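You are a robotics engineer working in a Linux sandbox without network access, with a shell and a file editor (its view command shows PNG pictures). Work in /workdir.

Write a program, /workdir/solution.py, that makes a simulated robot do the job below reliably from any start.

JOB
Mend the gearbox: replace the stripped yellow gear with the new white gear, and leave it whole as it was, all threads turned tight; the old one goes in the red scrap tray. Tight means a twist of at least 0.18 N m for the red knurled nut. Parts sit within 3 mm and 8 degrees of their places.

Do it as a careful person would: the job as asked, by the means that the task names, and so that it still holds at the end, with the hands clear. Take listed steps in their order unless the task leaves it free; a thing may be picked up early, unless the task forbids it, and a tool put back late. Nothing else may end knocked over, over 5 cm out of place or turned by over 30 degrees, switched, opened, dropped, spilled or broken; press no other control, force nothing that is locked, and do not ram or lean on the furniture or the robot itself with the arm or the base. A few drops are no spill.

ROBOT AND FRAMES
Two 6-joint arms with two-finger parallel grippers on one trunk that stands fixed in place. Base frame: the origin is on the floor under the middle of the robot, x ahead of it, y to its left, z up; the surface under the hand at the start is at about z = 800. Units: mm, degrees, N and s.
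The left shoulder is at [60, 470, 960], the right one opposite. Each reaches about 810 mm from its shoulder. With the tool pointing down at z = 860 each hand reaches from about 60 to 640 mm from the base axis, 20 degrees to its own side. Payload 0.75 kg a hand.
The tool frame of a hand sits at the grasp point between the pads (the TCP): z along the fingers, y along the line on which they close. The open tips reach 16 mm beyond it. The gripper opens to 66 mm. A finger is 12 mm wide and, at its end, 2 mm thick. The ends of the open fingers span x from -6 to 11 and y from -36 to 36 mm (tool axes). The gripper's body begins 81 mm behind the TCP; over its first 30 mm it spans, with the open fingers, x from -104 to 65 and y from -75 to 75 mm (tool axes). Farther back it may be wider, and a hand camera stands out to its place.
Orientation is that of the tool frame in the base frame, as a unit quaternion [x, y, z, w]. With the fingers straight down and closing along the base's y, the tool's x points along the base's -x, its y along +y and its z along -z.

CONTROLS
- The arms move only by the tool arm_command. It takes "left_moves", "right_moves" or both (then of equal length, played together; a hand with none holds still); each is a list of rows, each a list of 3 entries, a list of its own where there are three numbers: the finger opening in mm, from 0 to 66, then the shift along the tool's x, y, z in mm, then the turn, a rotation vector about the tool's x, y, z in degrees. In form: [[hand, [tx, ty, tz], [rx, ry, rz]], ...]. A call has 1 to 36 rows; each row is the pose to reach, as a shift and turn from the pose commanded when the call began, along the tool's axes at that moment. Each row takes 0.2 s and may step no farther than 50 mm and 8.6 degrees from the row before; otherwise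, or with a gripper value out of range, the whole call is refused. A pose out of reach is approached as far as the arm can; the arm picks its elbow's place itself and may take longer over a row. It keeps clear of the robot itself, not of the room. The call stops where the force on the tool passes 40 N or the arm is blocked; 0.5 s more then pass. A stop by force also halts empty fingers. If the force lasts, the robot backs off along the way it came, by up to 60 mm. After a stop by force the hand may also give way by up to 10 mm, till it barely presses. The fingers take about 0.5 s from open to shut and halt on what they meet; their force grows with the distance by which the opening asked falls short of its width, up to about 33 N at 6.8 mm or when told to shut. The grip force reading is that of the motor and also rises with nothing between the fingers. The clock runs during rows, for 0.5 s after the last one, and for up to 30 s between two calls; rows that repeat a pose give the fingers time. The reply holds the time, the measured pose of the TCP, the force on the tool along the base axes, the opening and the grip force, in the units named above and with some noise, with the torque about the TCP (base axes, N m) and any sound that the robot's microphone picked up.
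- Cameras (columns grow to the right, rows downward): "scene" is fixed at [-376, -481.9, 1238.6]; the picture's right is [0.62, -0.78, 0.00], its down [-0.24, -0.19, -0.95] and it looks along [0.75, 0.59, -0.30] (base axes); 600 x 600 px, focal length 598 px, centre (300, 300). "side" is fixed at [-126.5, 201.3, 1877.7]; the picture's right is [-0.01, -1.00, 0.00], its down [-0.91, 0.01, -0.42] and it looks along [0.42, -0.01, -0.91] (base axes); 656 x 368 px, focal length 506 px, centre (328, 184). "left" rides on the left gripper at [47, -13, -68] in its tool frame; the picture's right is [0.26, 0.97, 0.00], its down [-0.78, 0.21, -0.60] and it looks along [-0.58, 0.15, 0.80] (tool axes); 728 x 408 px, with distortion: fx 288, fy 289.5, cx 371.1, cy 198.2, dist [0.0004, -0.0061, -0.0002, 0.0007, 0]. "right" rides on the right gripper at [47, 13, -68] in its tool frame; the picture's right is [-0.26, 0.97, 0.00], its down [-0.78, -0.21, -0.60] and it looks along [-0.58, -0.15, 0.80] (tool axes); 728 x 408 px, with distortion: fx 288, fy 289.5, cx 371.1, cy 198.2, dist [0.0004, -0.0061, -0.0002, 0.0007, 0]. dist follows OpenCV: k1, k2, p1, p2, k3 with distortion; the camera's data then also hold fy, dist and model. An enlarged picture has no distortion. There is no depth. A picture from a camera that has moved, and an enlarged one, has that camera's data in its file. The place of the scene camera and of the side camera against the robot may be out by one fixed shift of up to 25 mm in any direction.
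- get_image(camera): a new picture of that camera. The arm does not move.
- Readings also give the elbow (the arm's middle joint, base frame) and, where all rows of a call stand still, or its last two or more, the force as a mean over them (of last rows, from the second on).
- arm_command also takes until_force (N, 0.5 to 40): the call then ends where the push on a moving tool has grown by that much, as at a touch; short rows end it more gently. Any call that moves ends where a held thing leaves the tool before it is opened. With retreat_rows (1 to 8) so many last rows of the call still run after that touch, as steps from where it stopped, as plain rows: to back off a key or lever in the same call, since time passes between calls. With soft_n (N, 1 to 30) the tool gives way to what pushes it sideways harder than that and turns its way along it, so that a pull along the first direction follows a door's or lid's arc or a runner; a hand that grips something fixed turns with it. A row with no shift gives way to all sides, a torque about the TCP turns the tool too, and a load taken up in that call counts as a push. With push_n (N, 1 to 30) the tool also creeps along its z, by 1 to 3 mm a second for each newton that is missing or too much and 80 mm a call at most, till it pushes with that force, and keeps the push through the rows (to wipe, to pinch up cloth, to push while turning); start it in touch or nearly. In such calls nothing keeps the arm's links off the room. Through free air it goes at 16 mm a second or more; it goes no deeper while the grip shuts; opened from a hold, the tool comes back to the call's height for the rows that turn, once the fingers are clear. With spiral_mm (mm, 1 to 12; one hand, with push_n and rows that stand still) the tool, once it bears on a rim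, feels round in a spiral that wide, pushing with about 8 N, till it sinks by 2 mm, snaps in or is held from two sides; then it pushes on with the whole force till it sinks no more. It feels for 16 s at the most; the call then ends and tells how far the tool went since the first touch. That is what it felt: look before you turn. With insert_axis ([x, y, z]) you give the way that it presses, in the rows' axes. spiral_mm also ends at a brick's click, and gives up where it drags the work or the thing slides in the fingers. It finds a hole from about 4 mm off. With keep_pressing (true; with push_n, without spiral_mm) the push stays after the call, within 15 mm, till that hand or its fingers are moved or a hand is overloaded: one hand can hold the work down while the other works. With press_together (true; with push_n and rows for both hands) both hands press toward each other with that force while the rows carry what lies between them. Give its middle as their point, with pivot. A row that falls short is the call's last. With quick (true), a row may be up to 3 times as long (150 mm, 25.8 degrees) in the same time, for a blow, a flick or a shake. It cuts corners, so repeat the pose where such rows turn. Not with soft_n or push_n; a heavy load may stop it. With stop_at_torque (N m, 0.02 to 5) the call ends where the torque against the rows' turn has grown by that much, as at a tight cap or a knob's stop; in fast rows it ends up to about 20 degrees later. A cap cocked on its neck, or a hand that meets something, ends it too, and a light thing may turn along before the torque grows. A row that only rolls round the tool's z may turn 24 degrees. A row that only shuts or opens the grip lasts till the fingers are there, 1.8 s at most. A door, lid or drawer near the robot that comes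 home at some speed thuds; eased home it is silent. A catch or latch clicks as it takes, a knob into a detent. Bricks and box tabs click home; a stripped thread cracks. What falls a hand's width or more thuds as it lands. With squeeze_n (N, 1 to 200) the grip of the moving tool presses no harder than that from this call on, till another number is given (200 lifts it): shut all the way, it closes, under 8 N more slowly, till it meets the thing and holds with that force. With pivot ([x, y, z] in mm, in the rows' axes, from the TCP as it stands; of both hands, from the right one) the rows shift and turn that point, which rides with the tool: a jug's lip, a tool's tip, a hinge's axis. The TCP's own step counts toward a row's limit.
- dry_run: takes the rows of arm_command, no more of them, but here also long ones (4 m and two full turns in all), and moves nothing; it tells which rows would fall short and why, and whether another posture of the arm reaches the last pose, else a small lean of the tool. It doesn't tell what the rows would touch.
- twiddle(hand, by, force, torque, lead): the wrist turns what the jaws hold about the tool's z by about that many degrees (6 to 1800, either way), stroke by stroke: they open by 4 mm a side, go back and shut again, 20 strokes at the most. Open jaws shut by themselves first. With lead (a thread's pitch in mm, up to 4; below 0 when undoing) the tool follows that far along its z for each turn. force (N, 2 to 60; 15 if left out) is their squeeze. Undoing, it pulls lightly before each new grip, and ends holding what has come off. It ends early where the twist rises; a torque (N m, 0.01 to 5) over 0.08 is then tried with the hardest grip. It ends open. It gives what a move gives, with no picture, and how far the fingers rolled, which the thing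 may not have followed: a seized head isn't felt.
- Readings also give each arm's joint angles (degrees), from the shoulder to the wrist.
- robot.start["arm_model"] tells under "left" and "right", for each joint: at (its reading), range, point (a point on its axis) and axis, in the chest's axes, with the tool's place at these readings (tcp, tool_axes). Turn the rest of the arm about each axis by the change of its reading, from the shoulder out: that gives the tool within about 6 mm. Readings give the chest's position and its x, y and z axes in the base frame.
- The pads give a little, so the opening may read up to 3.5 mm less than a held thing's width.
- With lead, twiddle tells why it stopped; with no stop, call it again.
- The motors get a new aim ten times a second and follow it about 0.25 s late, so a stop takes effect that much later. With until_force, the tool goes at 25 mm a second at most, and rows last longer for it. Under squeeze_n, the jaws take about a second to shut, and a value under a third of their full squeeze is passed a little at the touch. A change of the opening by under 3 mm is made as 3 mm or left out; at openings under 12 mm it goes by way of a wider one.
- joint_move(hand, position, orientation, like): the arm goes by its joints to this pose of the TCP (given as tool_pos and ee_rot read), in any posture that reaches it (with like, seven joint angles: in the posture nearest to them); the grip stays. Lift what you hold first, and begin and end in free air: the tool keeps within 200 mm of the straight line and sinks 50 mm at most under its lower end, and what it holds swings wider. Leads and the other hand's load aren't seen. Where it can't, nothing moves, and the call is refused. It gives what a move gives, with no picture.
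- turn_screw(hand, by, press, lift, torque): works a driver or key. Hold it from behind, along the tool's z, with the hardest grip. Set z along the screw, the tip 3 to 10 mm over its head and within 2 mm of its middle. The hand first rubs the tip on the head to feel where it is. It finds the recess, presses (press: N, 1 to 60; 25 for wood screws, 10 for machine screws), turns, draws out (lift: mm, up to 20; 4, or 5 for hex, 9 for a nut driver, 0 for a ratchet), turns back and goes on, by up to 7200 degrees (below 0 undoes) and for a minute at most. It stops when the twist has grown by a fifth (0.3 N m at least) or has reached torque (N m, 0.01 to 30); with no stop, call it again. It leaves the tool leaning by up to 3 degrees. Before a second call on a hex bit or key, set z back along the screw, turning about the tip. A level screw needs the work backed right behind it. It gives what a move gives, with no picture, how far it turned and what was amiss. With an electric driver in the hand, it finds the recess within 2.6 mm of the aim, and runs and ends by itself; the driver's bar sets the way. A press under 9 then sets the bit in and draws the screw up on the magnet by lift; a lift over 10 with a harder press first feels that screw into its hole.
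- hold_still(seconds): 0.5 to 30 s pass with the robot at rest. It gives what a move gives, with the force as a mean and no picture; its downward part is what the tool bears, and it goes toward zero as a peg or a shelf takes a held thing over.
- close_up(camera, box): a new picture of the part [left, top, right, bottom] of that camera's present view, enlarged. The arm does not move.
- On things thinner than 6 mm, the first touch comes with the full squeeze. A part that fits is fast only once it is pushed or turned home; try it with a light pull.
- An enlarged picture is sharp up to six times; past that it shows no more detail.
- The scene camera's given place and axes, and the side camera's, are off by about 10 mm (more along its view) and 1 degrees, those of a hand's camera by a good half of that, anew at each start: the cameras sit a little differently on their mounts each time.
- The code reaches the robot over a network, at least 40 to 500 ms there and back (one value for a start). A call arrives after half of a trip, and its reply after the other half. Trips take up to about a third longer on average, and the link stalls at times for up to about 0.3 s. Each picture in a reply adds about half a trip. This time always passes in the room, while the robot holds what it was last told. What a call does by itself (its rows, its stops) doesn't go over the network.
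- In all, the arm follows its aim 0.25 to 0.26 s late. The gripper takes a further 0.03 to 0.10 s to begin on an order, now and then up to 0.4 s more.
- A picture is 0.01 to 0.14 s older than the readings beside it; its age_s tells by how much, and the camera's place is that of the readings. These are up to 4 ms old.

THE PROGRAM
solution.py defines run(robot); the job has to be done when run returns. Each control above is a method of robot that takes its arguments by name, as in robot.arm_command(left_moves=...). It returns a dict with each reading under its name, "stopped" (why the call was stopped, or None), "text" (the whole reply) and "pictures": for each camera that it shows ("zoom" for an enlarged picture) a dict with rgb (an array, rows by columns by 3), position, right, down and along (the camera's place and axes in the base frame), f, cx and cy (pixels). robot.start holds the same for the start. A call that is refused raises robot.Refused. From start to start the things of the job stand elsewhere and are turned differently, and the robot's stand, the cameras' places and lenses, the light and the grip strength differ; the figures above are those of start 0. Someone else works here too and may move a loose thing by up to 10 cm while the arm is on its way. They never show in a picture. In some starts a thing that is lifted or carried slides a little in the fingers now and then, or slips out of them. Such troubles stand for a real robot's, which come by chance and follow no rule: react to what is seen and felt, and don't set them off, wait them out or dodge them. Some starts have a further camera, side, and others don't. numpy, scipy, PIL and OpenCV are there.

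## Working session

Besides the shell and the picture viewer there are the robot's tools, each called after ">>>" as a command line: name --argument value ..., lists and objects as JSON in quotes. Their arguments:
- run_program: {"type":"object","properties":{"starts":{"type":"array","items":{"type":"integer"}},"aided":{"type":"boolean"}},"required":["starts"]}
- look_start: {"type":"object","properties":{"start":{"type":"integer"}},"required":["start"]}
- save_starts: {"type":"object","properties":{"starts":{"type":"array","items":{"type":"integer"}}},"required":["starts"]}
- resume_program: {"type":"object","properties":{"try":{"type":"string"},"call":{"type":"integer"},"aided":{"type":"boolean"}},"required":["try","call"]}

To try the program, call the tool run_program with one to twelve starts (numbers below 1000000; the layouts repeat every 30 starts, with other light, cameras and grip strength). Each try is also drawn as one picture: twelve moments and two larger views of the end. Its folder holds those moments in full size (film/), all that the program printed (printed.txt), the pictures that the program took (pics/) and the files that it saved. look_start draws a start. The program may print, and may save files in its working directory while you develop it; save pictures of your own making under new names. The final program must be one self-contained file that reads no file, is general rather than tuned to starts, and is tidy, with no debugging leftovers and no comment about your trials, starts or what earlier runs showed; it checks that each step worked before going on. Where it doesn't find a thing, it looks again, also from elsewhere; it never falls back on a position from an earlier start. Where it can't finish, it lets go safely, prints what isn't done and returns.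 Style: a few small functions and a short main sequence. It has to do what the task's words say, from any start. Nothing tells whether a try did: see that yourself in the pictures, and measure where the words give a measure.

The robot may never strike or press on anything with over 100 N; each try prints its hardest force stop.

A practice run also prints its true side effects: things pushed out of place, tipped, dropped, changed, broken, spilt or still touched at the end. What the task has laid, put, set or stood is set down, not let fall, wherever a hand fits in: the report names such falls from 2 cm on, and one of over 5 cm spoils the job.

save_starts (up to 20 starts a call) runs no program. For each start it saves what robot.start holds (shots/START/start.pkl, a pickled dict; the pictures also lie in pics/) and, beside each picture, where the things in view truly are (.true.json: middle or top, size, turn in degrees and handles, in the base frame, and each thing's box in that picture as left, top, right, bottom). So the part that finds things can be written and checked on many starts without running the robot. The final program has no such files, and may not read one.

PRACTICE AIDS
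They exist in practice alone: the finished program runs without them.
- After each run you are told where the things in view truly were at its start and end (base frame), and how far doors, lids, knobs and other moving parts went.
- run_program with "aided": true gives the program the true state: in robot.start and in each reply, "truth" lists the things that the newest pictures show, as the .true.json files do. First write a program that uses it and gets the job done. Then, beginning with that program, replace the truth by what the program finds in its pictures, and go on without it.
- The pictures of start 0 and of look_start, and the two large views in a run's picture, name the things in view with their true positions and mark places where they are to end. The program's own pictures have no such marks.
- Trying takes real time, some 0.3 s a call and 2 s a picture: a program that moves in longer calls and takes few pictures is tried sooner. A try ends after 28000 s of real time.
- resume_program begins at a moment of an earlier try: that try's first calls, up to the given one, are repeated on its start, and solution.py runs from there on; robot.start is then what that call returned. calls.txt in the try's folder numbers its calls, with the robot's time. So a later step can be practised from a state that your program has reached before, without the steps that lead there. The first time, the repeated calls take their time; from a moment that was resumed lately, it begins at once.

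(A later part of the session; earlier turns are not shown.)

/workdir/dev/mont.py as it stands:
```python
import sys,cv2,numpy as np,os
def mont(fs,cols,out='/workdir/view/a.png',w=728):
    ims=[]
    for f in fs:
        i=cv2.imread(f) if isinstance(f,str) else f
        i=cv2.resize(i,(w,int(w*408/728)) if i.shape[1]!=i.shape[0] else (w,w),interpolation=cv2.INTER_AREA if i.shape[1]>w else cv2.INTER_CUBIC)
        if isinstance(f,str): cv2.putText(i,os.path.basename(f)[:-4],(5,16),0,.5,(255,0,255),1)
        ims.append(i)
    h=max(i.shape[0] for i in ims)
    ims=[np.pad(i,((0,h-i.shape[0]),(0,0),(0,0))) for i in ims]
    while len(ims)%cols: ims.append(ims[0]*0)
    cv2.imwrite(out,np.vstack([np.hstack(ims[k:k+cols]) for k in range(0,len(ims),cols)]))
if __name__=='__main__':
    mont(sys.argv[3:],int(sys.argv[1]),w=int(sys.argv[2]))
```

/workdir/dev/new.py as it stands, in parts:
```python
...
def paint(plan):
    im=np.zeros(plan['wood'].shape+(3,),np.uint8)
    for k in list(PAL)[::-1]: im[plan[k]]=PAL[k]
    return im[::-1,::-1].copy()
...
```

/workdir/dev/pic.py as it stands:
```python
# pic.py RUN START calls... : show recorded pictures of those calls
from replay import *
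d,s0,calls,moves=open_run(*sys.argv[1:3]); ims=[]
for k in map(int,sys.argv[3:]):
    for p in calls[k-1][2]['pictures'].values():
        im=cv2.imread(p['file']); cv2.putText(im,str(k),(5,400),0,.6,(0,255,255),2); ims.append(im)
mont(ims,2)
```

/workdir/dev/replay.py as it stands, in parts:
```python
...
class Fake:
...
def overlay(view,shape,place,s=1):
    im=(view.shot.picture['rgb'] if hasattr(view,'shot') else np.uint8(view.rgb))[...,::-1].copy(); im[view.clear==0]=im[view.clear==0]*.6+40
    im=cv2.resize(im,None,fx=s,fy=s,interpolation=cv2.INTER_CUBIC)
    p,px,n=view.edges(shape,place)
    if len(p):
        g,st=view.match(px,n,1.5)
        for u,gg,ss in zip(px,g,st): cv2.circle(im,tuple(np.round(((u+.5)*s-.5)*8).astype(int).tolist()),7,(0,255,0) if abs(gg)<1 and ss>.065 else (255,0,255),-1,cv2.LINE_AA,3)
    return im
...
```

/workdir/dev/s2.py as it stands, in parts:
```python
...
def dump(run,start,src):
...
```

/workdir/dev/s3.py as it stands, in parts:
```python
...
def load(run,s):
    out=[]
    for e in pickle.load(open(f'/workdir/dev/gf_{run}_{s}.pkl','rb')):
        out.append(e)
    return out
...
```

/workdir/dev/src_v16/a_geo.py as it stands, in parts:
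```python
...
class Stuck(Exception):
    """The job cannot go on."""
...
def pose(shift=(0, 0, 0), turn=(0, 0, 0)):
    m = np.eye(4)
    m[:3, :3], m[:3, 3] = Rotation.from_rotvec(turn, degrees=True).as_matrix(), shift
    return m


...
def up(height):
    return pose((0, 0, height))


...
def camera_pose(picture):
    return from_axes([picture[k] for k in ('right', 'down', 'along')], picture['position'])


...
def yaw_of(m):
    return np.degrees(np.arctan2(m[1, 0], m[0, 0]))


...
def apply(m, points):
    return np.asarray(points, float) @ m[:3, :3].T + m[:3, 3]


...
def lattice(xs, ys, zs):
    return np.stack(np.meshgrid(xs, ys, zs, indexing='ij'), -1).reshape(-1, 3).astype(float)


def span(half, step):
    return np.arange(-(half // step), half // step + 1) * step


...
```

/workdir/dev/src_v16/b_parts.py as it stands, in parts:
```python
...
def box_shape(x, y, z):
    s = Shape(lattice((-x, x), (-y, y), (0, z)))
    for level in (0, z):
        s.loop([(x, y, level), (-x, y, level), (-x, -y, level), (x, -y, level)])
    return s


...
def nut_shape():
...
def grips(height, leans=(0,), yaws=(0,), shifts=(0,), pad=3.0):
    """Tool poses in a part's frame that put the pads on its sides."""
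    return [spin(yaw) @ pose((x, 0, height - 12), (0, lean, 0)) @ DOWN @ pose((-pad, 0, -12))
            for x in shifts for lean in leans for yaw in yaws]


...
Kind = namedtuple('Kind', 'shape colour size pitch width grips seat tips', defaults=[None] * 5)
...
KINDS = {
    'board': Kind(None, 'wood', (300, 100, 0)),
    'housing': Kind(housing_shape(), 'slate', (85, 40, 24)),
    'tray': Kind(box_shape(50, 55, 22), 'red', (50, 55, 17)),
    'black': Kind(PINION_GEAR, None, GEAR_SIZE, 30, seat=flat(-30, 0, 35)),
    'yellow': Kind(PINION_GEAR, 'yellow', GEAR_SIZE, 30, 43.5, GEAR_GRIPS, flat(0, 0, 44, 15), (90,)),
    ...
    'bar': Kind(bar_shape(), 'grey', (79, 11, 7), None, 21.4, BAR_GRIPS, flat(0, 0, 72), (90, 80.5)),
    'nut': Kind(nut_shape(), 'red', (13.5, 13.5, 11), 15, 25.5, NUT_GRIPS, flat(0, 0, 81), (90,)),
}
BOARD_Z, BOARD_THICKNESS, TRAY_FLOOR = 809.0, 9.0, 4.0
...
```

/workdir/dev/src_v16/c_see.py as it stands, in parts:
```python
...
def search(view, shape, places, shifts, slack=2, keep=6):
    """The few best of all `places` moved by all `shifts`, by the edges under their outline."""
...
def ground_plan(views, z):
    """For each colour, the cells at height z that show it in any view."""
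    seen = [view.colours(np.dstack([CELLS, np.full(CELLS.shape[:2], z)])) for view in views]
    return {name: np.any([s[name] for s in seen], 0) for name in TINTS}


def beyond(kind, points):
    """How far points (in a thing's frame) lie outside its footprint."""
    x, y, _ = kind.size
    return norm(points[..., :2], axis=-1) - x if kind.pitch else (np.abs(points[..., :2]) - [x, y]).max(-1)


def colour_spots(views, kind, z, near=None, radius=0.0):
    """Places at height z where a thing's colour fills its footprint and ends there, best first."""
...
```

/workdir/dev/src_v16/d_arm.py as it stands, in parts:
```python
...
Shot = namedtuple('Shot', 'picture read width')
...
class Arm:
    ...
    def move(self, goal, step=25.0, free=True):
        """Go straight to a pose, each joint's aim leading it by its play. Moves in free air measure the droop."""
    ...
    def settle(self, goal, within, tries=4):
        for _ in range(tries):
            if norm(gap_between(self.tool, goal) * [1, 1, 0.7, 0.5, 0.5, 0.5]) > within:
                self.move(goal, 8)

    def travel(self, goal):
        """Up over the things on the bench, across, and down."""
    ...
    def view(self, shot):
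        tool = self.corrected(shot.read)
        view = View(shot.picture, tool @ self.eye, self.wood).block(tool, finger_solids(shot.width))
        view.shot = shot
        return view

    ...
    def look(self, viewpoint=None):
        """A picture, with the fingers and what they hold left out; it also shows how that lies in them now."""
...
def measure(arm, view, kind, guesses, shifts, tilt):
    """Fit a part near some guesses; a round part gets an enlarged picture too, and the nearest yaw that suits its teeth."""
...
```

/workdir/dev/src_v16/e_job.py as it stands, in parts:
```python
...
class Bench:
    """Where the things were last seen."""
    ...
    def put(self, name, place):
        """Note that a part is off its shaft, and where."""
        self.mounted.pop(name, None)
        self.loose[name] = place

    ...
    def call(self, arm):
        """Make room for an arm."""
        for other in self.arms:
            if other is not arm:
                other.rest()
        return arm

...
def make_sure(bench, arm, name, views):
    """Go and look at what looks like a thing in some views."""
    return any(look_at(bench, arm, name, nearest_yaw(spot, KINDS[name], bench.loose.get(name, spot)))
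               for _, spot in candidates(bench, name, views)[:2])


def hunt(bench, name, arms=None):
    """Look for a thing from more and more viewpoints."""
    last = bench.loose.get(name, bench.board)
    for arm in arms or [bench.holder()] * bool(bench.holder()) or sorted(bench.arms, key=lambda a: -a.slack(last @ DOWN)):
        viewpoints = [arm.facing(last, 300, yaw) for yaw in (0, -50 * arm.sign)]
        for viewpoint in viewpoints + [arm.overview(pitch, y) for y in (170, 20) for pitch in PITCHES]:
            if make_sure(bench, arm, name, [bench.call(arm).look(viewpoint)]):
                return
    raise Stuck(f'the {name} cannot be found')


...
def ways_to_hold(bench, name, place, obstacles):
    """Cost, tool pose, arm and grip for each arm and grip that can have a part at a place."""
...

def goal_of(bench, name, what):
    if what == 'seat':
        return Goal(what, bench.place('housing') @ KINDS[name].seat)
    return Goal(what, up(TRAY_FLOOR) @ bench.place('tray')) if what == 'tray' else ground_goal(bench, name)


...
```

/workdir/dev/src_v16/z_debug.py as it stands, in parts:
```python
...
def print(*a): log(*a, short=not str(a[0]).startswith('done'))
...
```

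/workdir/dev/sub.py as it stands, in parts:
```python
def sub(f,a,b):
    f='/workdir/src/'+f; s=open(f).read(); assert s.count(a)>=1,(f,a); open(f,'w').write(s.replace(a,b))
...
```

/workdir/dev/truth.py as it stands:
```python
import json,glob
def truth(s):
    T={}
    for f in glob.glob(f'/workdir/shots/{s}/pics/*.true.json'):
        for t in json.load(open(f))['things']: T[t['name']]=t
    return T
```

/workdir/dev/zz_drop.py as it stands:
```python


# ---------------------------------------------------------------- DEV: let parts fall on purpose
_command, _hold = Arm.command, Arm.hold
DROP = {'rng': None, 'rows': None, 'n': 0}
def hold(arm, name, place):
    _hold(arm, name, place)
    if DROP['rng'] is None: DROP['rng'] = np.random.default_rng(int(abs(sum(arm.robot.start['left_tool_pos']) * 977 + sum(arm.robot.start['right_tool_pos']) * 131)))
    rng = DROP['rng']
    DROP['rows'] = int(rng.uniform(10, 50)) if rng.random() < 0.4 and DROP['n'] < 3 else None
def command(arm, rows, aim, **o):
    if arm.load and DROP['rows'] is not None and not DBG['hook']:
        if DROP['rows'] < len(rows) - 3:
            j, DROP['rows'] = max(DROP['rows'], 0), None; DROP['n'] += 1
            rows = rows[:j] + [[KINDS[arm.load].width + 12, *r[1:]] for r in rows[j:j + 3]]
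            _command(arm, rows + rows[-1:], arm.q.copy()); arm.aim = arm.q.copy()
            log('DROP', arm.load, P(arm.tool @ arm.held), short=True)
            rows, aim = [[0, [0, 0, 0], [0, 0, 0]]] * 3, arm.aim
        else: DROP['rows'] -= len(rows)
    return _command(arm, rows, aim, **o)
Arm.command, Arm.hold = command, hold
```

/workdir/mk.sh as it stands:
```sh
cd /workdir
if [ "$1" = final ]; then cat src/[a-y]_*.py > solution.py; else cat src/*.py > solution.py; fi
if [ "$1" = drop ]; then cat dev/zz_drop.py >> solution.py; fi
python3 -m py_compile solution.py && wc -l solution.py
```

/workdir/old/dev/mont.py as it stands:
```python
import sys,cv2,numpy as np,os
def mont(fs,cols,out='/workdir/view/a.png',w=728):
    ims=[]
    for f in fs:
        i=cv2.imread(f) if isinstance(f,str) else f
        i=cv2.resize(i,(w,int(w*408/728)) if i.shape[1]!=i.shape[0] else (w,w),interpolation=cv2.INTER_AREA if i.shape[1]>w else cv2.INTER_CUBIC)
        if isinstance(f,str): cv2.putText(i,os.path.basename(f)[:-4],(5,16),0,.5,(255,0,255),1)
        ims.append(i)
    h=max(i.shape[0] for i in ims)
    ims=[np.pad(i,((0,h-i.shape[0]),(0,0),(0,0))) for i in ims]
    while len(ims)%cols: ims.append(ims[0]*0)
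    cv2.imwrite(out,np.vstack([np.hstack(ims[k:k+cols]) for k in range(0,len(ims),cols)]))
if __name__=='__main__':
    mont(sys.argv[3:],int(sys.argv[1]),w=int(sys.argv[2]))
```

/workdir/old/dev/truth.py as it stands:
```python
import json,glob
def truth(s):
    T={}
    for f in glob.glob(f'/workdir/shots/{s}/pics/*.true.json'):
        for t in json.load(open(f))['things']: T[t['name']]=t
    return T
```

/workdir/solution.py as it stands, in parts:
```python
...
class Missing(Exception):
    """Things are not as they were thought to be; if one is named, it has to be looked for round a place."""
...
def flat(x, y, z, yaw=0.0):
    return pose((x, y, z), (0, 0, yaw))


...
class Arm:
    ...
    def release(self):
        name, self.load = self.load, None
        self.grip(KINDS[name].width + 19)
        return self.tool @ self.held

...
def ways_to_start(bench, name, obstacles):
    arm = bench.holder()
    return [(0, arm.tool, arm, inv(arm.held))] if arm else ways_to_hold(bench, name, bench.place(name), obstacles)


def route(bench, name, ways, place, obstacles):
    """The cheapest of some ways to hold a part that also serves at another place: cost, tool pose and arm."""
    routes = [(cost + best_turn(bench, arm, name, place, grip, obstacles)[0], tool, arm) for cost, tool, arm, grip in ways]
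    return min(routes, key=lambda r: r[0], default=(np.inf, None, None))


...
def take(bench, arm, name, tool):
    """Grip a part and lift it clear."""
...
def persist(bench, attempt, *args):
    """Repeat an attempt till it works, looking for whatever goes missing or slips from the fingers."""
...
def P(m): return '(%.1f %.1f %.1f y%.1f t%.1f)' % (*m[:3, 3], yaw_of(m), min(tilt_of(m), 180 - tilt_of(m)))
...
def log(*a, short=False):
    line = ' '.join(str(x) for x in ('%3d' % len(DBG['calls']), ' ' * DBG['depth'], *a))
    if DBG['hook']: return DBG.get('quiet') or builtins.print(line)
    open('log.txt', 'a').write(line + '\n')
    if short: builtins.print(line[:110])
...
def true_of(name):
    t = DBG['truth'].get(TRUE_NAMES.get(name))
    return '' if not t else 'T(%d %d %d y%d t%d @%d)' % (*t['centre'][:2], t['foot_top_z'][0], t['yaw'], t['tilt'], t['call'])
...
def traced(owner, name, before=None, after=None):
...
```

```bash
cd /workdir && grep -n "MISSING\|hunt\|candid" runs/023_start22/log.txt | head -14 | cut -c1-150; cat dev/new.py; python3 - <<'E'
import pickle
st,calls,_=pickle.load(open('runs/023_start22/record.pkl','rb'))
print([k+1 for k,c in enumerate(calls) if c[0]!='arm_command' and k>110])
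E
```

```text
3:  9  candidates -> housing 0.49[356 -82 103] 0.35[364 -90 101]
14: 23  candidates -> housing 0.64[348 -88  94] 0.48[344 -84 103] 0.48[354 -98  94] 0.35[348 -92 101]
24: 28  candidates -> tray 1.13[464 -96  88] 1.09[464 -88  92] 1.06[468 -76  92] 0.72[ 448 -110  160] 0.35[480 -88   0]
25: 28  candidates -> white 1.30[306 180   0] 1.29[306 176   0] 1.29[298 188   0] 0.81[374  40   0] 0.77[ 406 -124    0]
86:114   MISSING bar [('send', 555), ('command', 548)]
87:114  hunt bar
88:117   candidates -> bar 
89:119   candidates -> bar 0.63[242 -80  88] 0.49[210  48  88]
96:127   candidates -> bar 0.56[312 -72 101]
100:133   candidates -> bar 
101:135   candidates -> bar 0.84[ 522 -496  126] 0.67[ 236 -492   91] 0.63[234  -2  88]
107:143   candidates -> bar 0.45[314 -82 101]
111:149   candidates -> bar 0.31[390 -58 103]
114:155   candidates -> bar 0.68[ 234 -338   91] 0.64[ 524 -346  126] 0.64[234 100  91]
import sys,json,pickle,glob,os,time
sys.path.insert(0,'/workdir/dev')
from mont import mont
from truth import truth
for _f in sorted(glob.glob('/workdir/src/[a-y]_*.py')): exec(compile(open(_f).read(),_f,'exec'))
np.set_printoptions(suppress=True,linewidth=200,precision=2)
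NAMES={'housing':'gearbox housing','tray':'red scrap tray','white':'white gear','blue':'blue gear','black':'black gear','yellow':'stripped yellow gear','bar':'bridge bar','nut':'red knurled nut','board':'plywood work board'}
PAL={'wood':(90,170,220),'mat':(60,130,0),'grey':(230,230,230),'slate':(160,120,70),'blue':(255,40,0),'yellow':(0,255,255),'red':(0,0,255)}
def paint(plan):
    im=np.zeros(plan['wood'].shape+(3,),np.uint8)
    for k in list(PAL)[::-1]: im[plan[k]]=PAL[k]
    return im[::-1,::-1].copy()
def cam_pose(p): return from_axes([p[k] for k in ('right','down','along')],p['position'])
[117, 119, 122, 124, 127, 130, 133, 135, 138, 140, 143, 146, 149, 152, 155, 158, 160, 165, 168, 171, 174, 179, 182, 185, 188, 191, 194, 197, 200, 202, 205]
```

```bash
cd /workdir/dev && python3 pic.py 23 22 117 127 130 143 146 149
```

```text
(no output)
```

View /workdir/view/a.png

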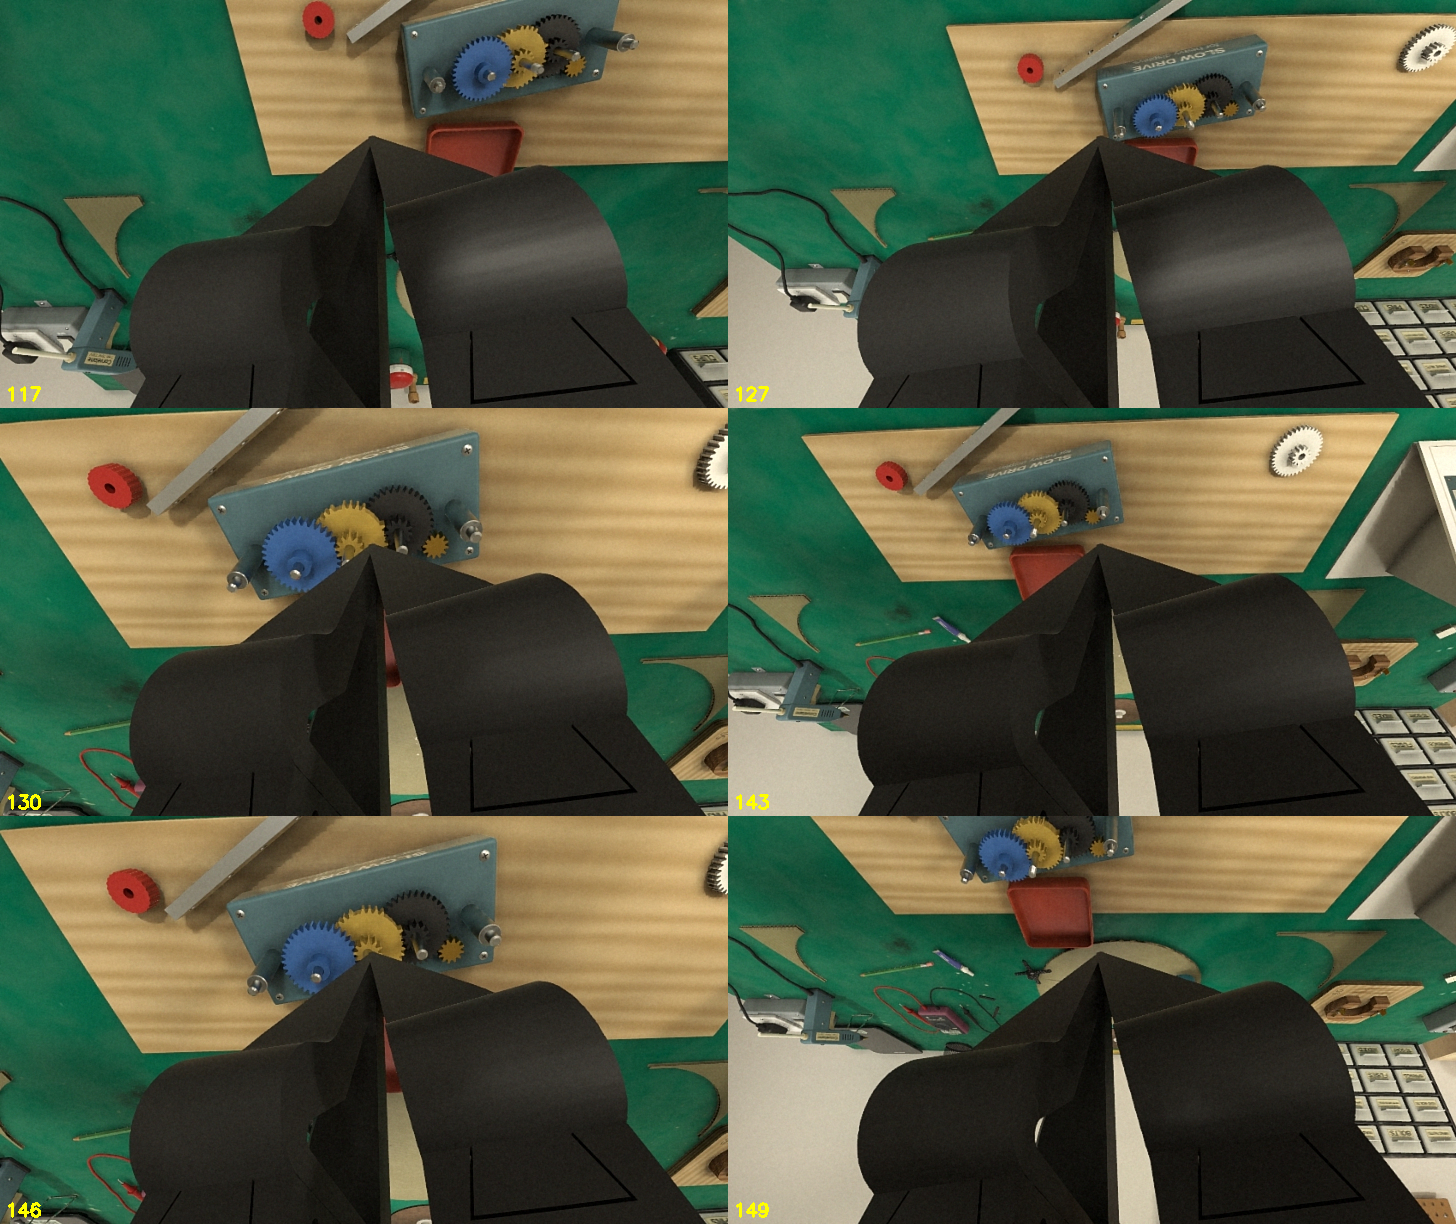

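```bash
cd /workdir/dev && export OMP_NUM_THREADS=1 && cat > t_edge.py <<'E'
from replay import *
import replay as R
# calibrate the arms by replaying the survey, then view later pictures
def arms_of(run,start,src):
    box={}
    G=dict()
    for f in sorted(glob.glob(src+'/*.py')): exec(compile(open(f).read(),f,'exec'),G)
    fake=Fake(run,start); G['DBG']['hook']=lambda *a:None; G['DBG']['quiet']=True
    B=G['Bench']; init=B.__init__
    def i2(s,r): init(s,r); box['b']=s
    B.__init__=i2
    return G,fake,box
def state(run,start,src,upto):
    f=f'/tmp/st_{run}_{start}_{upto}.pkl'
    if not os.path.exists(f):
        G,fake,box=arms_of(run,start,src); fake.upto=upto
        try: G['run'](fake)
        except EOFError as e: print(e)
        b=box['b']
        pickle.dump(({a.side:{k:getattr(a,k) for k in ('lean','shift','rise','eye','wood','levelled') if hasattr(a,k)} for a in b.arms},{k:getattr(b,k) for k in('loose','mounted','board','ends')}),open(f,'wb'))
    A,S=pickle.load(open(f,'rb')); fake=Fake(run,start); b=Bench(fake); b.__dict__.update(S)
    for a in b.arms:
        a.__dict__.update(A[a.side])
        if 'rise' in A[a.side]: a.shift=np.array([0,0,a.rise])
    return b,fake
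def view_of(b,fake,k):
    n,kw,r=fake.calls[k-1]; arm=b.arms[kw['camera']=='right']
    p=list(r['pictures'].values())[0]; p['rgb']=cv2.imread(p['file'])[...,::-1].copy()
    w=next(c[2][arm.side+'_grip_width'] for c in fake.calls[:k][::-1] if c[0]=='arm_command')
    return arm,arm.view(Shot(p,camera_pose(p)@inv(arm.mount),w))
if __name__=='__main__':
    b,fake=state(23,22,'/workdir/dev/src_v5',114)
    ims=[]
    for k in (127,130,143,146):
        arm,v=view_of(b,fake,k)
        kind=KINDS['bar']._replace(size=(79,4.5,22))
        print(k,[(round(s,2),m[:2,3],round(yaw_of(m))) for s,m in colour_spots([v],KINDS['bar'],BOARD_Z,b.board,300)])
        print('   ',[(round(s,2),m[:2,3],round(yaw_of(m))) for s,m in colour_spots([v],kind,BOARD_Z,b.board,300)])
        ims.append(cv2.resize(paint(ground_plan([v],BOARD_Z+22))[70:,250:550],None,fx=2,fy=2,interpolation=0))
    mont(ims,2)
E
python3 t_edge.py
```

```text
diverged at 114
127 [(np.float64(0.55), array([312., -70.]), 101)]
    [(np.float64(1.06), array([ 292., -154.]), 122), (np.float64(0.59), array([292., -34.]), 101)]
130 [(np.float64(0.44), array([ 512., -292.]), 124), (np.float64(0.31), array([ 290., -170.]), 122), (np.float64(0.31), array([336., -58.]), 71)]
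    [(np.float64(0.8), array([ 292., -158.]), 122), (np.float64(0.64), array([ 506., -294.]), 127), (np.float64(0.33), array([332., -46.]), 71)]
143 [(np.float64(0.47), array([314., -82.]), 101)]
    [(np.float64(1.05), array([ 290., -150.]), 122), (np.float64(0.51), array([292., -30.]), 101)]
146 [(np.float64(0.32), array([ 508., -294.]), 122), (np.float64(0.31), array([334., -56.]), 71), (np.float64(0.3), array([ 290., -170.]), 122)]
    [(np.float64(0.81), array([ 290., -156.]), 122), (np.float64(0.44), array([ 498., -292.]), 127), (np.float64(0.35), array([334., -44.]), 71)]
```

View /workdir/view/a.png

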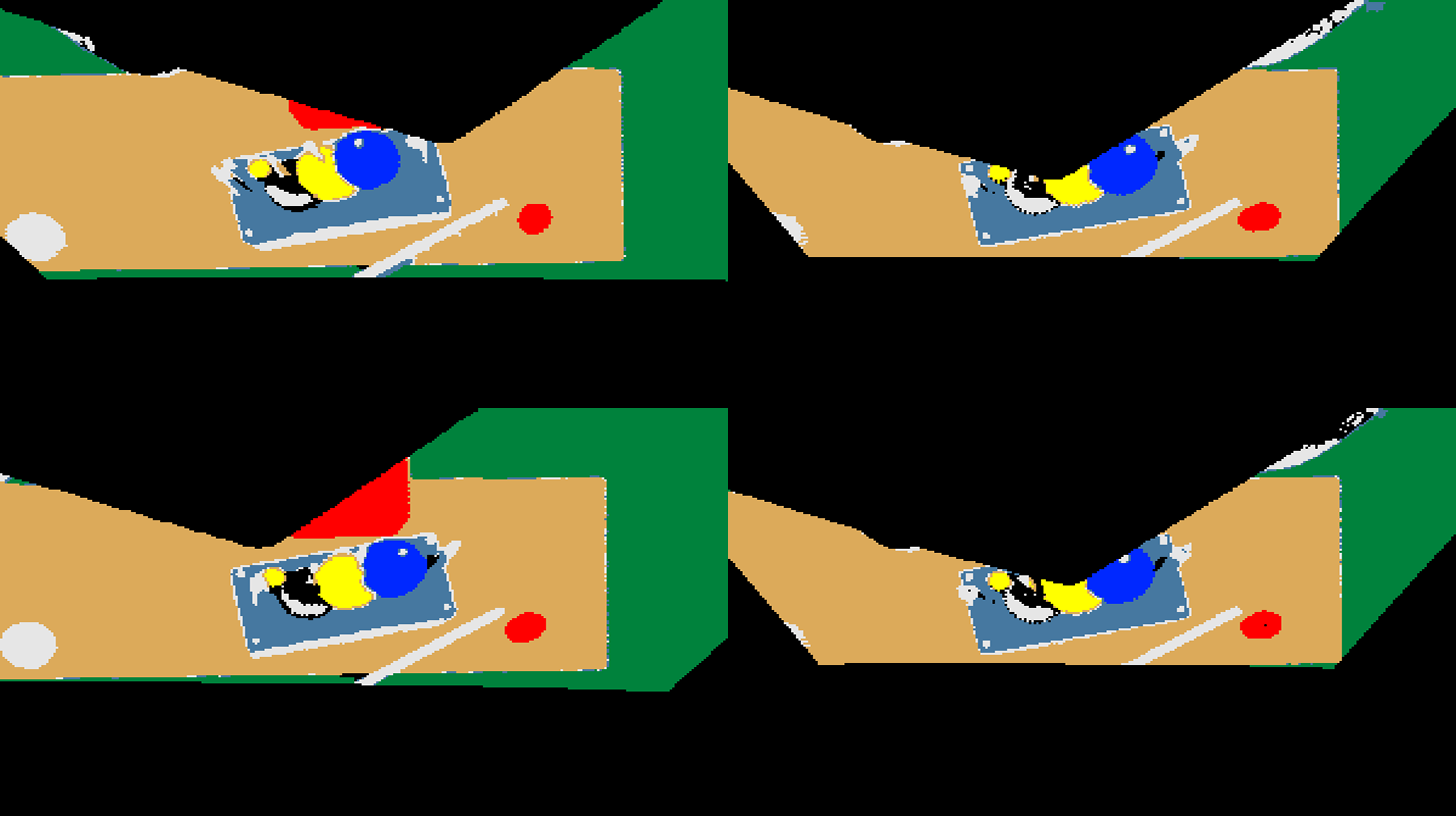

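```bash
cd /workdir && grep -A22 "DROP nut" runs/026_start71/log.txt | cut -c1-150 | head -40; grep -h "DROP" runs/026_*/log.txt | wc -l; grep -l "DROP nut" runs/026_*/log.txt
```

```text
 96   DROP nut (381.5 -136.6 914.1 y-125.3 t0.0)
 97   MISSING nut [('command', 1384), ('command', 550)]
 97  hunt nut
100   candidates -> nut 0.75[422 -78   0] 0.71[ 368 -224    0] 0.70[ 370 -304    0]
103   spots red 0.72[ 402 -104    0] 0.31[398 -84   0] 0.30[ 406 -124    0]
104   find -> nut 0.16 (399.3 -109.8 819.5 y-125.9 t0.3) d[-2.7 -5.8 10.5]
105   find -> nut 0.13 (404.1 -80.1 816.9 y-123.0 t0.2) d[6.1 3.9 7.9]
106   find -> nut 0.08 (400.2 -118.2 801.0 y-115.4 t0.0) d[-5.8  5.8 -8. ]
106   look_at -> nut False (380.8 -137.8 809.0 y-125.2 t0.0) T(388 -95 890 y27 t0 @106)
108   spots red 0.73[ 368 -224    0] 0.45[ 416 -222    0] 0.40[ 370 -272    0]
109   find -> nut 0.27 (368.4 -223.8 800.0 y-118.6 t0.3) d[ 0.4  0.2 -9. ]
110   find -> nut 0.12 (422.2 -218.8 799.8 y-114.8 t0.3) d[ 6.2  3.2 -9.2]
111   find -> nut 0.17 (369.0 -274.9 803.8 y-122.4 t0.4) d[-1.  -2.9 -5.2]
111   look_at -> nut False (380.8 -137.8 809.0 y-125.2 t0.0) T(388 -95 890 y27 t0 @111)
114   candidates -> nut 0.80[406 -64   0] 0.70[ 458 -226    0] 0.69[ 416 -224    0]
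117   spots red 0.54[ 418 -112    0] 0.54[ 398 -106    0]
118   find -> nut 0.11 (412.1 -106.7 820.0 y-122.5 t0.1) d[-5.9  5.3 11. ]
119   find -> nut 0.18 (401.3 -102.1 815.6 y-112.8 t0.3) d[3.3 3.9 6.6]
119   look_at -> nut False (380.8 -137.8 809.0 y-125.2 t0.0) T(388 -95 890 y27 t0 @119)
121   spots red 0.72[ 454 -224    0] 0.54[ 432 -224    0] 0.41[ 456 -272    0]
122   find -> nut 0.22 (455.8 -223.0 799.5 y-120.0 t0.4) d[ 1.8  1.  -9.5]
123   find -> nut 0.14 (426.4 -223.1 798.6 y-122.5 t0.0) d[ -5.6   0.9 -10.4]
124   find -> nut 0.07 (462.2 -278.1 818.0 y-117.3 t0.0) d[ 6.2 -6.1  9. ]
24
runs/026_start55/log.txt
runs/026_start62/log.txt
runs/026_start69/log.txt
runs/026_start71/log.txt
runs/026_start83/log.txt
```

```bash
cd /workdir && for s in 55 62 69 83; do echo == $s; grep -A9 "DROP nut" runs/026_start$s/log.txt | cut -c1-150 | head -22; done
```

```text
== 55
110   DROP nut (361.1 -84.2 917.3 y175.2 t0.9)
111   MISSING nut [('command', 1384), ('command', 550)]
111  hunt nut
112   move err [-1.7 -1.1 10.6  1.2 -0.6 -0.5] F[3.4 4.  1.9] M0.10 w0.0 slack 42
114   candidates -> nut 0.73[ 366 -194    0] 0.70[ 460 -270    0] 0.69[ 372 -276    0]
117   spots red 0.71[ 364 -194    0] 0.54[ 408 -192    0] 0.40[ 366 -240    0]
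118   find -> nut 0.28 (363.7 -193.6 803.6 y-178.1 t0.3) d[-0.3  0.4 -5.4]
119   find -> nut 0.11 (412.6 -186.4 817.7 y-177.2 t0.1) d[4.6 5.6 8.7]
120   find -> nut 0.16 (364.3 -236.3 802.4 y176.4 t0.3) d[-1.7  3.7 -6.6]
120   look_at -> nut False (360.9 -84.6 809.0 y174.6 t0.0) T(511 -102 800 y-155 t180 @120)
--
153   DROP nut (440.6 -134.2 840.6 y-147.9 t0.3)
154   MISSING nut [('command', 1384), ('command', 550)]
154  hunt nut
155   move err [  3.   -1.5 -10.9  -1.1   0.6   0.8] F[4.1 2.7 2. ] M0.04 w0.0 slack 27
157   candidates -> nut 1.23[ 438 -134    0] 0.69[ 456 -270    0] 0.69[ 450 -192    0]
160   spots red 1.24[ 438 -134    0]
161   find -> nut 0.53 (437.7 -133.4 805.9 y-147.5 t0.7) d[-0.3  0.6 -3.1]
161   look_at -> nut True (437.7 -133.4 805.9 y-147.5 t0.0) T(441 -132 809 y-115 t180 @161)
161  hunt -> (437.7 -133.4 805.9 y-147.5 t0.0)T(441 -132 809 y-115 t180 @161)
161  take nut right tool (437.7 -133.4 827.4 y-87.5 t0.0) T(441 -132 809 y-115 t180 @161)
--
== 62
 95   DROP nut (358.9 -96.7 916.4 y-88.1 t0.7)
 96   MISSING nut [('command', 1384), ('command', 550)]
 96  take nut right tool (358.0 -96.2 911.5 y-82.2 t0.0) T(361 -99 896 y60 t0 @96)
 97   move err [ 0.3  2.  13.6  2.  -0.9 -0.1] F[ 0.2 -1.3 -1.4] M-0.01 w44.4 slack 96
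 99   find -> box 0.97 (358.6 -96.7 809.0 y-82.2 t0.1) d[ 0.6 -0.4 -0. ]
 99   level -> right lean [-1.9  1.9 -6.6] rise -2.6
100   find -> nut 0.91 (358.3 -96.8 896.2 y-73.4 t0.3) d[-0.1 -0.2  6.2]
100   check_mounted -> nut 6.2 T(361 -99 896 y60 t0 @100) T(361 -99 809 y-82 t0 @100)
104   reach_round -> part (358.4 -96.6 896.2 y-82.2 t0.0) tool (357.9 -97.2 918.6 y-82.4 t0.3) T(361 -99 896 y60 t0 @104)
106   move err [ 0.4 -0.1 -0.   0.2 -0.3 -0.2] F[ 0.4  0.6 -1.7] M-0.08 w25.3 slack 98
--
111   DROP nut (282.4 -153.3 831.8 y-178.1 t0.4)
112   MISSING nut [('command', 1384), ('command', 550)]
112  hunt nut
113   move err [  1.7  -2.  -12.7  -1.7   1.2  -0.4] F[1.4 1.9 0.3] M0.02 w0.0 slack 133
115   candidates -> nut 1.28[ 286 -154    0] 0.74[ 314 -298    0] 0.70[ 412 -378    0]
118   spots red 1.28[ 286 -154    0]
119   find -> nut 0.89 (285.3 -153.8 809.2 y-167.7 t0.7) d[-0.7  0.2  0.2]
119   look_at -> nut True (285.3 -153.8 809.2 y177.3 t0.0) T(287 -156 809 y-34 t0 @119)
119  hunt -> (285.3 -153.8 809.2 y177.3 t0.0)T(287 -156 809 y-34 t0 @119)
119  take nut right tool (284.3 -153.7 830.6 y177.3 t5.0) T(287 -156 809 y-34 t0 @119)
== 69
324   DROP nut (399.5 -44.2 915.6 y150.0 t0.5)
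325   MISSING nut [('command', 1384), ('command', 550)]
325  take nut right tool (397.6 -41.3 911.5 y-89.8 t0.0) T(338 -131 809 y110 t180 @325)
326   find -> box 1.00 (397.9 -42.3 808.3 y-89.7 t0.5) d[ 0.3 -0.9 -0.7]
326   level -> right lean [-0.8  1.8  2.1] rise -0.5
327   find -> nut 0.23 (399.8 -39.1 895.7 y-87.2 t1.0) d[2.2 2.2 5.7]
328   move err [ -0.1  -0.6 -12.9  -1.6   0.7   0.6] F[1.  2.8 1.6] M-0.00 w44.5 slack 34
330   find -> box 0.90 (398.8 -41.1 809.0 y-89.7 t0.5) d[1.2 0.2 0. ]
330   level -> right lean [-0.5  2.2  2.1] rise -0.5
331   find -> nut 0.14 (396.1 -39.6 886.9 y-87.9 t0.7) d[-1.7  1.8 -3.1]
== 83
107   DROP nut (265.6 160.3 877.9 y150.3 t0.4)
108   MISSING nut [('command', 1384), ('command', 550)]
108  hunt nut
110   candidates -> nut 1.28[266 160   0] 0.73[ 300 -114    0] 0.69[ 394 -202    0]
113   spots red 1.28[268 160   0]
114   find -> nut 0.93 (266.6 159.6 808.7 y150.1 t0.1) d[-1.4 -0.4 -0.3]
114   look_at -> nut True (266.6 159.6 808.7 y150.1 t0.0) T(270 159 809 y-78 t0 @114)
114  hunt -> (266.6 159.6 808.7 y150.1 t0.0)T(270 159 809 y-78 t0 @114)
114  take nut left tool (265.6 159.8 830.2 y165.1 t5.0) T(270 159 809 y-78 t0 @114)
117   spots red 1.25[268 160   0]
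```

```bash
cd /workdir && python3 - <<'E'
import pickle,glob,re,numpy as np
for f in sorted(glob.glob('runs/02[3-9]_*/record.pkl')+glob.glob('runs/03*_*/record.pkl')):
    st,calls,_=pickle.load(open(f,'rb'))
    for k,(n,kw,r) in enumerate(calls):
        if r.get('stopped') and 'held thing' in r['stopped']:
            side='left' if 'left_moves' in kw else 'right'
            prev=[c for c in calls[:k] if c[0]=='arm_command']
            g=max(i for i in range(1,len(prev)) if prev[i][2][side+'_grip_width']<prev[i-1][2][side+'_grip_width']-8)
            p0=np.array(prev[g][2][side+'_tool_pos']); p1=np.array(prev[-1][2][side+'_tool_pos']); p=np.array(r[side+'_tool_pos'])
            print(f[5:-11],k+1,re.search(r'row \d+',r['stopped'])[0],'of',len(kw[side+'_moves']),'w %.0f'%prev[g][2][side+'_grip_width'],'grip z %.0f'%p0[2],'call start',(p1-p0).round(),'stop',(p-p0).round(),'t since grip %.1f'%(r['t']-prev[g][2]['t']))
E
```

```text
023_start22 114 row 7 of 18 w 22 grip z 897 call start [-2. -1. 37.] stop [  17. -120.   41.] t since grip 8.7
024_start20 43 row 5 of 6 w 40 grip z 1106 call start [  60.  -71. -203.] stop [  60.  -72. -199.] t since grip 22.3
029_start144 324 row 8 of 10 w 22 grip z 818 call start [0. 0. 0.] stop [-0.  1. 30.] t since grip 2.7
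029_start149 125 row 7 of 10 w 22 grip z 901 call start [ 21. 203.  41.] stop [ 21. 200. -41.] t since grip 19.3
029_start150 240 row 6 of 10 w 22 grip z 828 call start [0. 0. 0.] stop [-1. -2. 21.] t since grip 2.3
029_start170 141 row 11 of 13 w 44 grip z 879 call start [0. 0. 0.] stop [ 1. -4. 40.] t since grip 3.2
030_start193 122 row 5 of 10 w 22 grip z 901 call start [-106.  167.   39.] stop [-105.  166.  -29.] t since grip 16.6
030_start200 300 row 3 of 9 w 25 grip z 832 call start [ -5. -14. 103.] stop [ -3. -17.  65.] t since grip 36.4
032_start228 116 row 9 of 9 w 22 grip z 899 call start [0. 0. 0.] stop [-0.  1. 20.] t since grip 2.8
033_start244 164 row 15 of 15 w 44 grip z 871 call start [0. 0. 0.] stop [-1. -2. 50.] t since grip 4.0
033_start260 111 row 1 of 12 w 25 grip z 920 call start [ -68. -307.  -69.] stop [ -68. -307.  -69.] t since grip 21.6
033_start260 164 row 7 of 8 w 22 grip z 896 call start [-0.  1. 22.] stop [-0.  0. 38.] t since grip 7.2
033_start262 129 row 9 of 13 w 44 grip z 879 call start [0. 0. 0.] stop [-1. -2. 32.] t since grip 3.0
033_start262 253 row 11 of 11 w 22 grip z 817 call start [0. 0. 0.] stop [-2.  0. 30.] t since grip 3.0
034_start272 133 row 6 of 13 w 44 grip z 882 call start [0. 0. 0.] stop [-0. -1. 19.] t since grip 2.2
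034_start279 124 row 6 of 10 w 21 grip z 899 call start [-92. -54.  40.] stop [-91. -53. -33.] t since grip 22.0
035_start1014 265 row 5 of 10 w 22 grip z 818 call start [-1.  0. 28.] stop [ -3.  -0. 101.] t since grip 4.8
035_start1017 128 row 7 of 21 w 22 grip z 899 call start [ 1. -0. 39.] stop [31. 62. 36.] t since grip 7.4
035_start1024 246 row 5 of 10 w 22 grip z 829 call start [-1. -1. 27.] stop [-2. -2. 96.] t since grip 4.9
```

```bash
cd /workdir && export OMP_NUM_THREADS=1 && python3 - <<'E'
import sys; sys.path.insert(0,'dev')
from sub import *
sub('b_parts.py','''    'nut': Kind(nut_shape()''','''    'bar on edge': Kind(box_shape(79, 4.5, 22.2), 'grey', (79, 4.5, 22), None, 0, [grips(30, span(10, 10), (0, 180), pad=0)]),
    'nut': Kind(nut_shape()''')
sub('e_job.py','''            if make_sure(bench, arm, name, [bench.call(arm).look(viewpoint)]):
                return
''','''            views = [bench.call(arm).look(viewpoint)]
            if make_sure(bench, arm, name, views):
                return
            if name == 'bar' and make_sure(bench, arm, 'bar on edge', views):
                return topple_bar(bench)
''')
sub('e_job.py','''def goal_of(bench, name, what):''','''def topple_bar(bench):
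    """Push the bar over from its edge with shut fingers, toward the side that has more room."""
    place = bench.loose.pop('bar on edge')
    obstacles = bench.obstacles('bar')
    sides = [pose((0, y, 0)) for y in (-20, 20)]
    for side in sorted(sides, key=lambda side: -beyond(KINDS['bar'], apply(inv(place @ side), obstacles)).min()):
        if ways := ways_to_hold(bench, 'bar on edge', place @ inv(side), obstacles):
            _, tool, arm, grip = min(ways, key=lambda way: way[0])
            bench.call(arm).grip(0)
            arm.travel(up(30) @ tool)
            arm.settle(tool, 1.5)
            arm.move(place @ pose(side[:3, 3] / 4) @ grip, 4, free=False)
            arm.move(up(35) @ arm.tool, 8)
            return bench.put('bar', place @ side)
    raise Stuck('the bar stands on its edge where no finger gets at it')


def goal_of(bench, name, what):''')
E
cat >> dev/t_edge.py <<'E'
    for k in (127,130,143,146):
        arm,v=view_of(b,fake,k)
        for name in ('bar','bar on edge'):
            kind=KINDS[name]; spot=colour_spots([v],KINDS['bar on edge'],BOARD_Z,b.board,300)[0][1]
            shifts = lattice(span(40, 1), span(6, 1), span(9, 3)) @ spot[:3, :3].T
            s,p=measure(arm,v,kind,[spot],shifts,2); print(k,name,round(s,2),p[:3,3],yaw_of(p))
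        ims.append(overlay(v,kind.shape,p))
    mont(ims[4:],2)
E
cd dev && python3 t_edge.py | tail -8
```

```text
127 bar 0.46 [ 289.26 -151.88  806.65] 122.00878261468597
127 bar on edge 0.82 [ 289.53 -150.93  810.24] 122.13837804035303
130 bar 0.62 [ 291.49 -143.57  826.77] 122.09055610502182
130 bar on edge 1.0 [ 291.54 -158.72  804.28] 122.02301828572034
143 bar 0.65 [ 289.65 -137.2   808.34] 122.36504454578208
143 bar on edge 0.9 [ 285.11 -143.6   818.11] 122.13557764049652
146 bar 0.65 [ 294.79 -150.65  824.56] 122.08096413633596
146 bar on edge 0.99 [ 290.4  -157.23  806.92] 122.02628602600306
```

View /workdir/view/a.png

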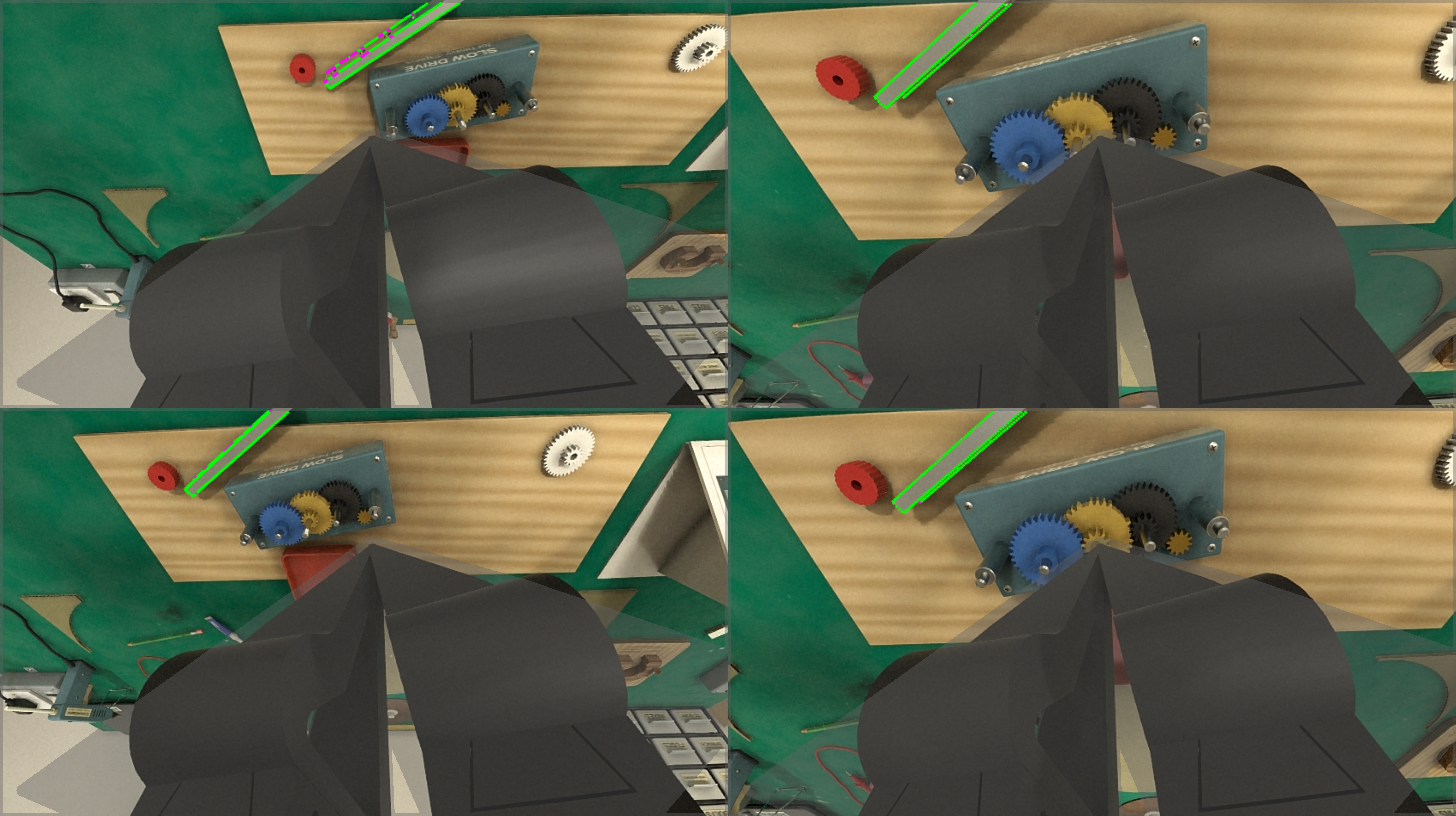

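```bash
cd /workdir && cat > dev/zz_edge.py <<'E'


# ---------------------------------------------------------------- DEV: let the bar fall on the housing's edge
traced(G, 'topple_bar', lambda b: P(b.loose['bar on edge']) + true_of('bar'), lambda r, b: true_of('bar'))
def edge_drop(bench, rng, n):
    if n[0] >= 5: return True
    obstacles = bench.obstacles('bar')
    for _ in range(40):
        goal = bench.place('housing') @ flat(rng.uniform(-40, 40), rng.choice([-1, 1]) * rng.uniform(40, 49), rng.uniform(80, 110), rng.uniform(-6, 6))
        cost, tool, arm = route(bench, 'bar', ways_to_start(bench, 'bar', obstacles), goal, obstacles)
        if cost < np.inf: break
    else: raise Stuck('no route')
    if not arm.load: take(bench, arm, 'bar', tool)
    arm.travel(goal @ inv(arm.held)); n[0] += 1
    arm.release(); arm.grip(41); arm.look()
    log('DROP', P(inv(bench.place('housing')) @ goal), true_of('bar'), short=True)
    raise Missing('bar', goal)
def _run(robot):
    bench = Bench(robot); rng = np.random.default_rng(int(abs(sum(robot.start['left_tool_pos']) * 977)))
    try:
        persist(bench, survey); persist(bench, unscrew); persist(bench, carry, 'nut', 'ground')
        n = [0]
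        for k in range(5):
            persist(bench, lambda b: n[0] > k or edge_drop(b, rng, n))
        persist(bench, carry, 'bar', 'ground'); print('all recovered')
    except Stuck as e: print('stopped', e, true_of('bar'))
E
sh mk.sh && cat dev/zz_edge.py >> solution.py && python3 -m py_compile solution.py
```

```text
1416 solution.py
```

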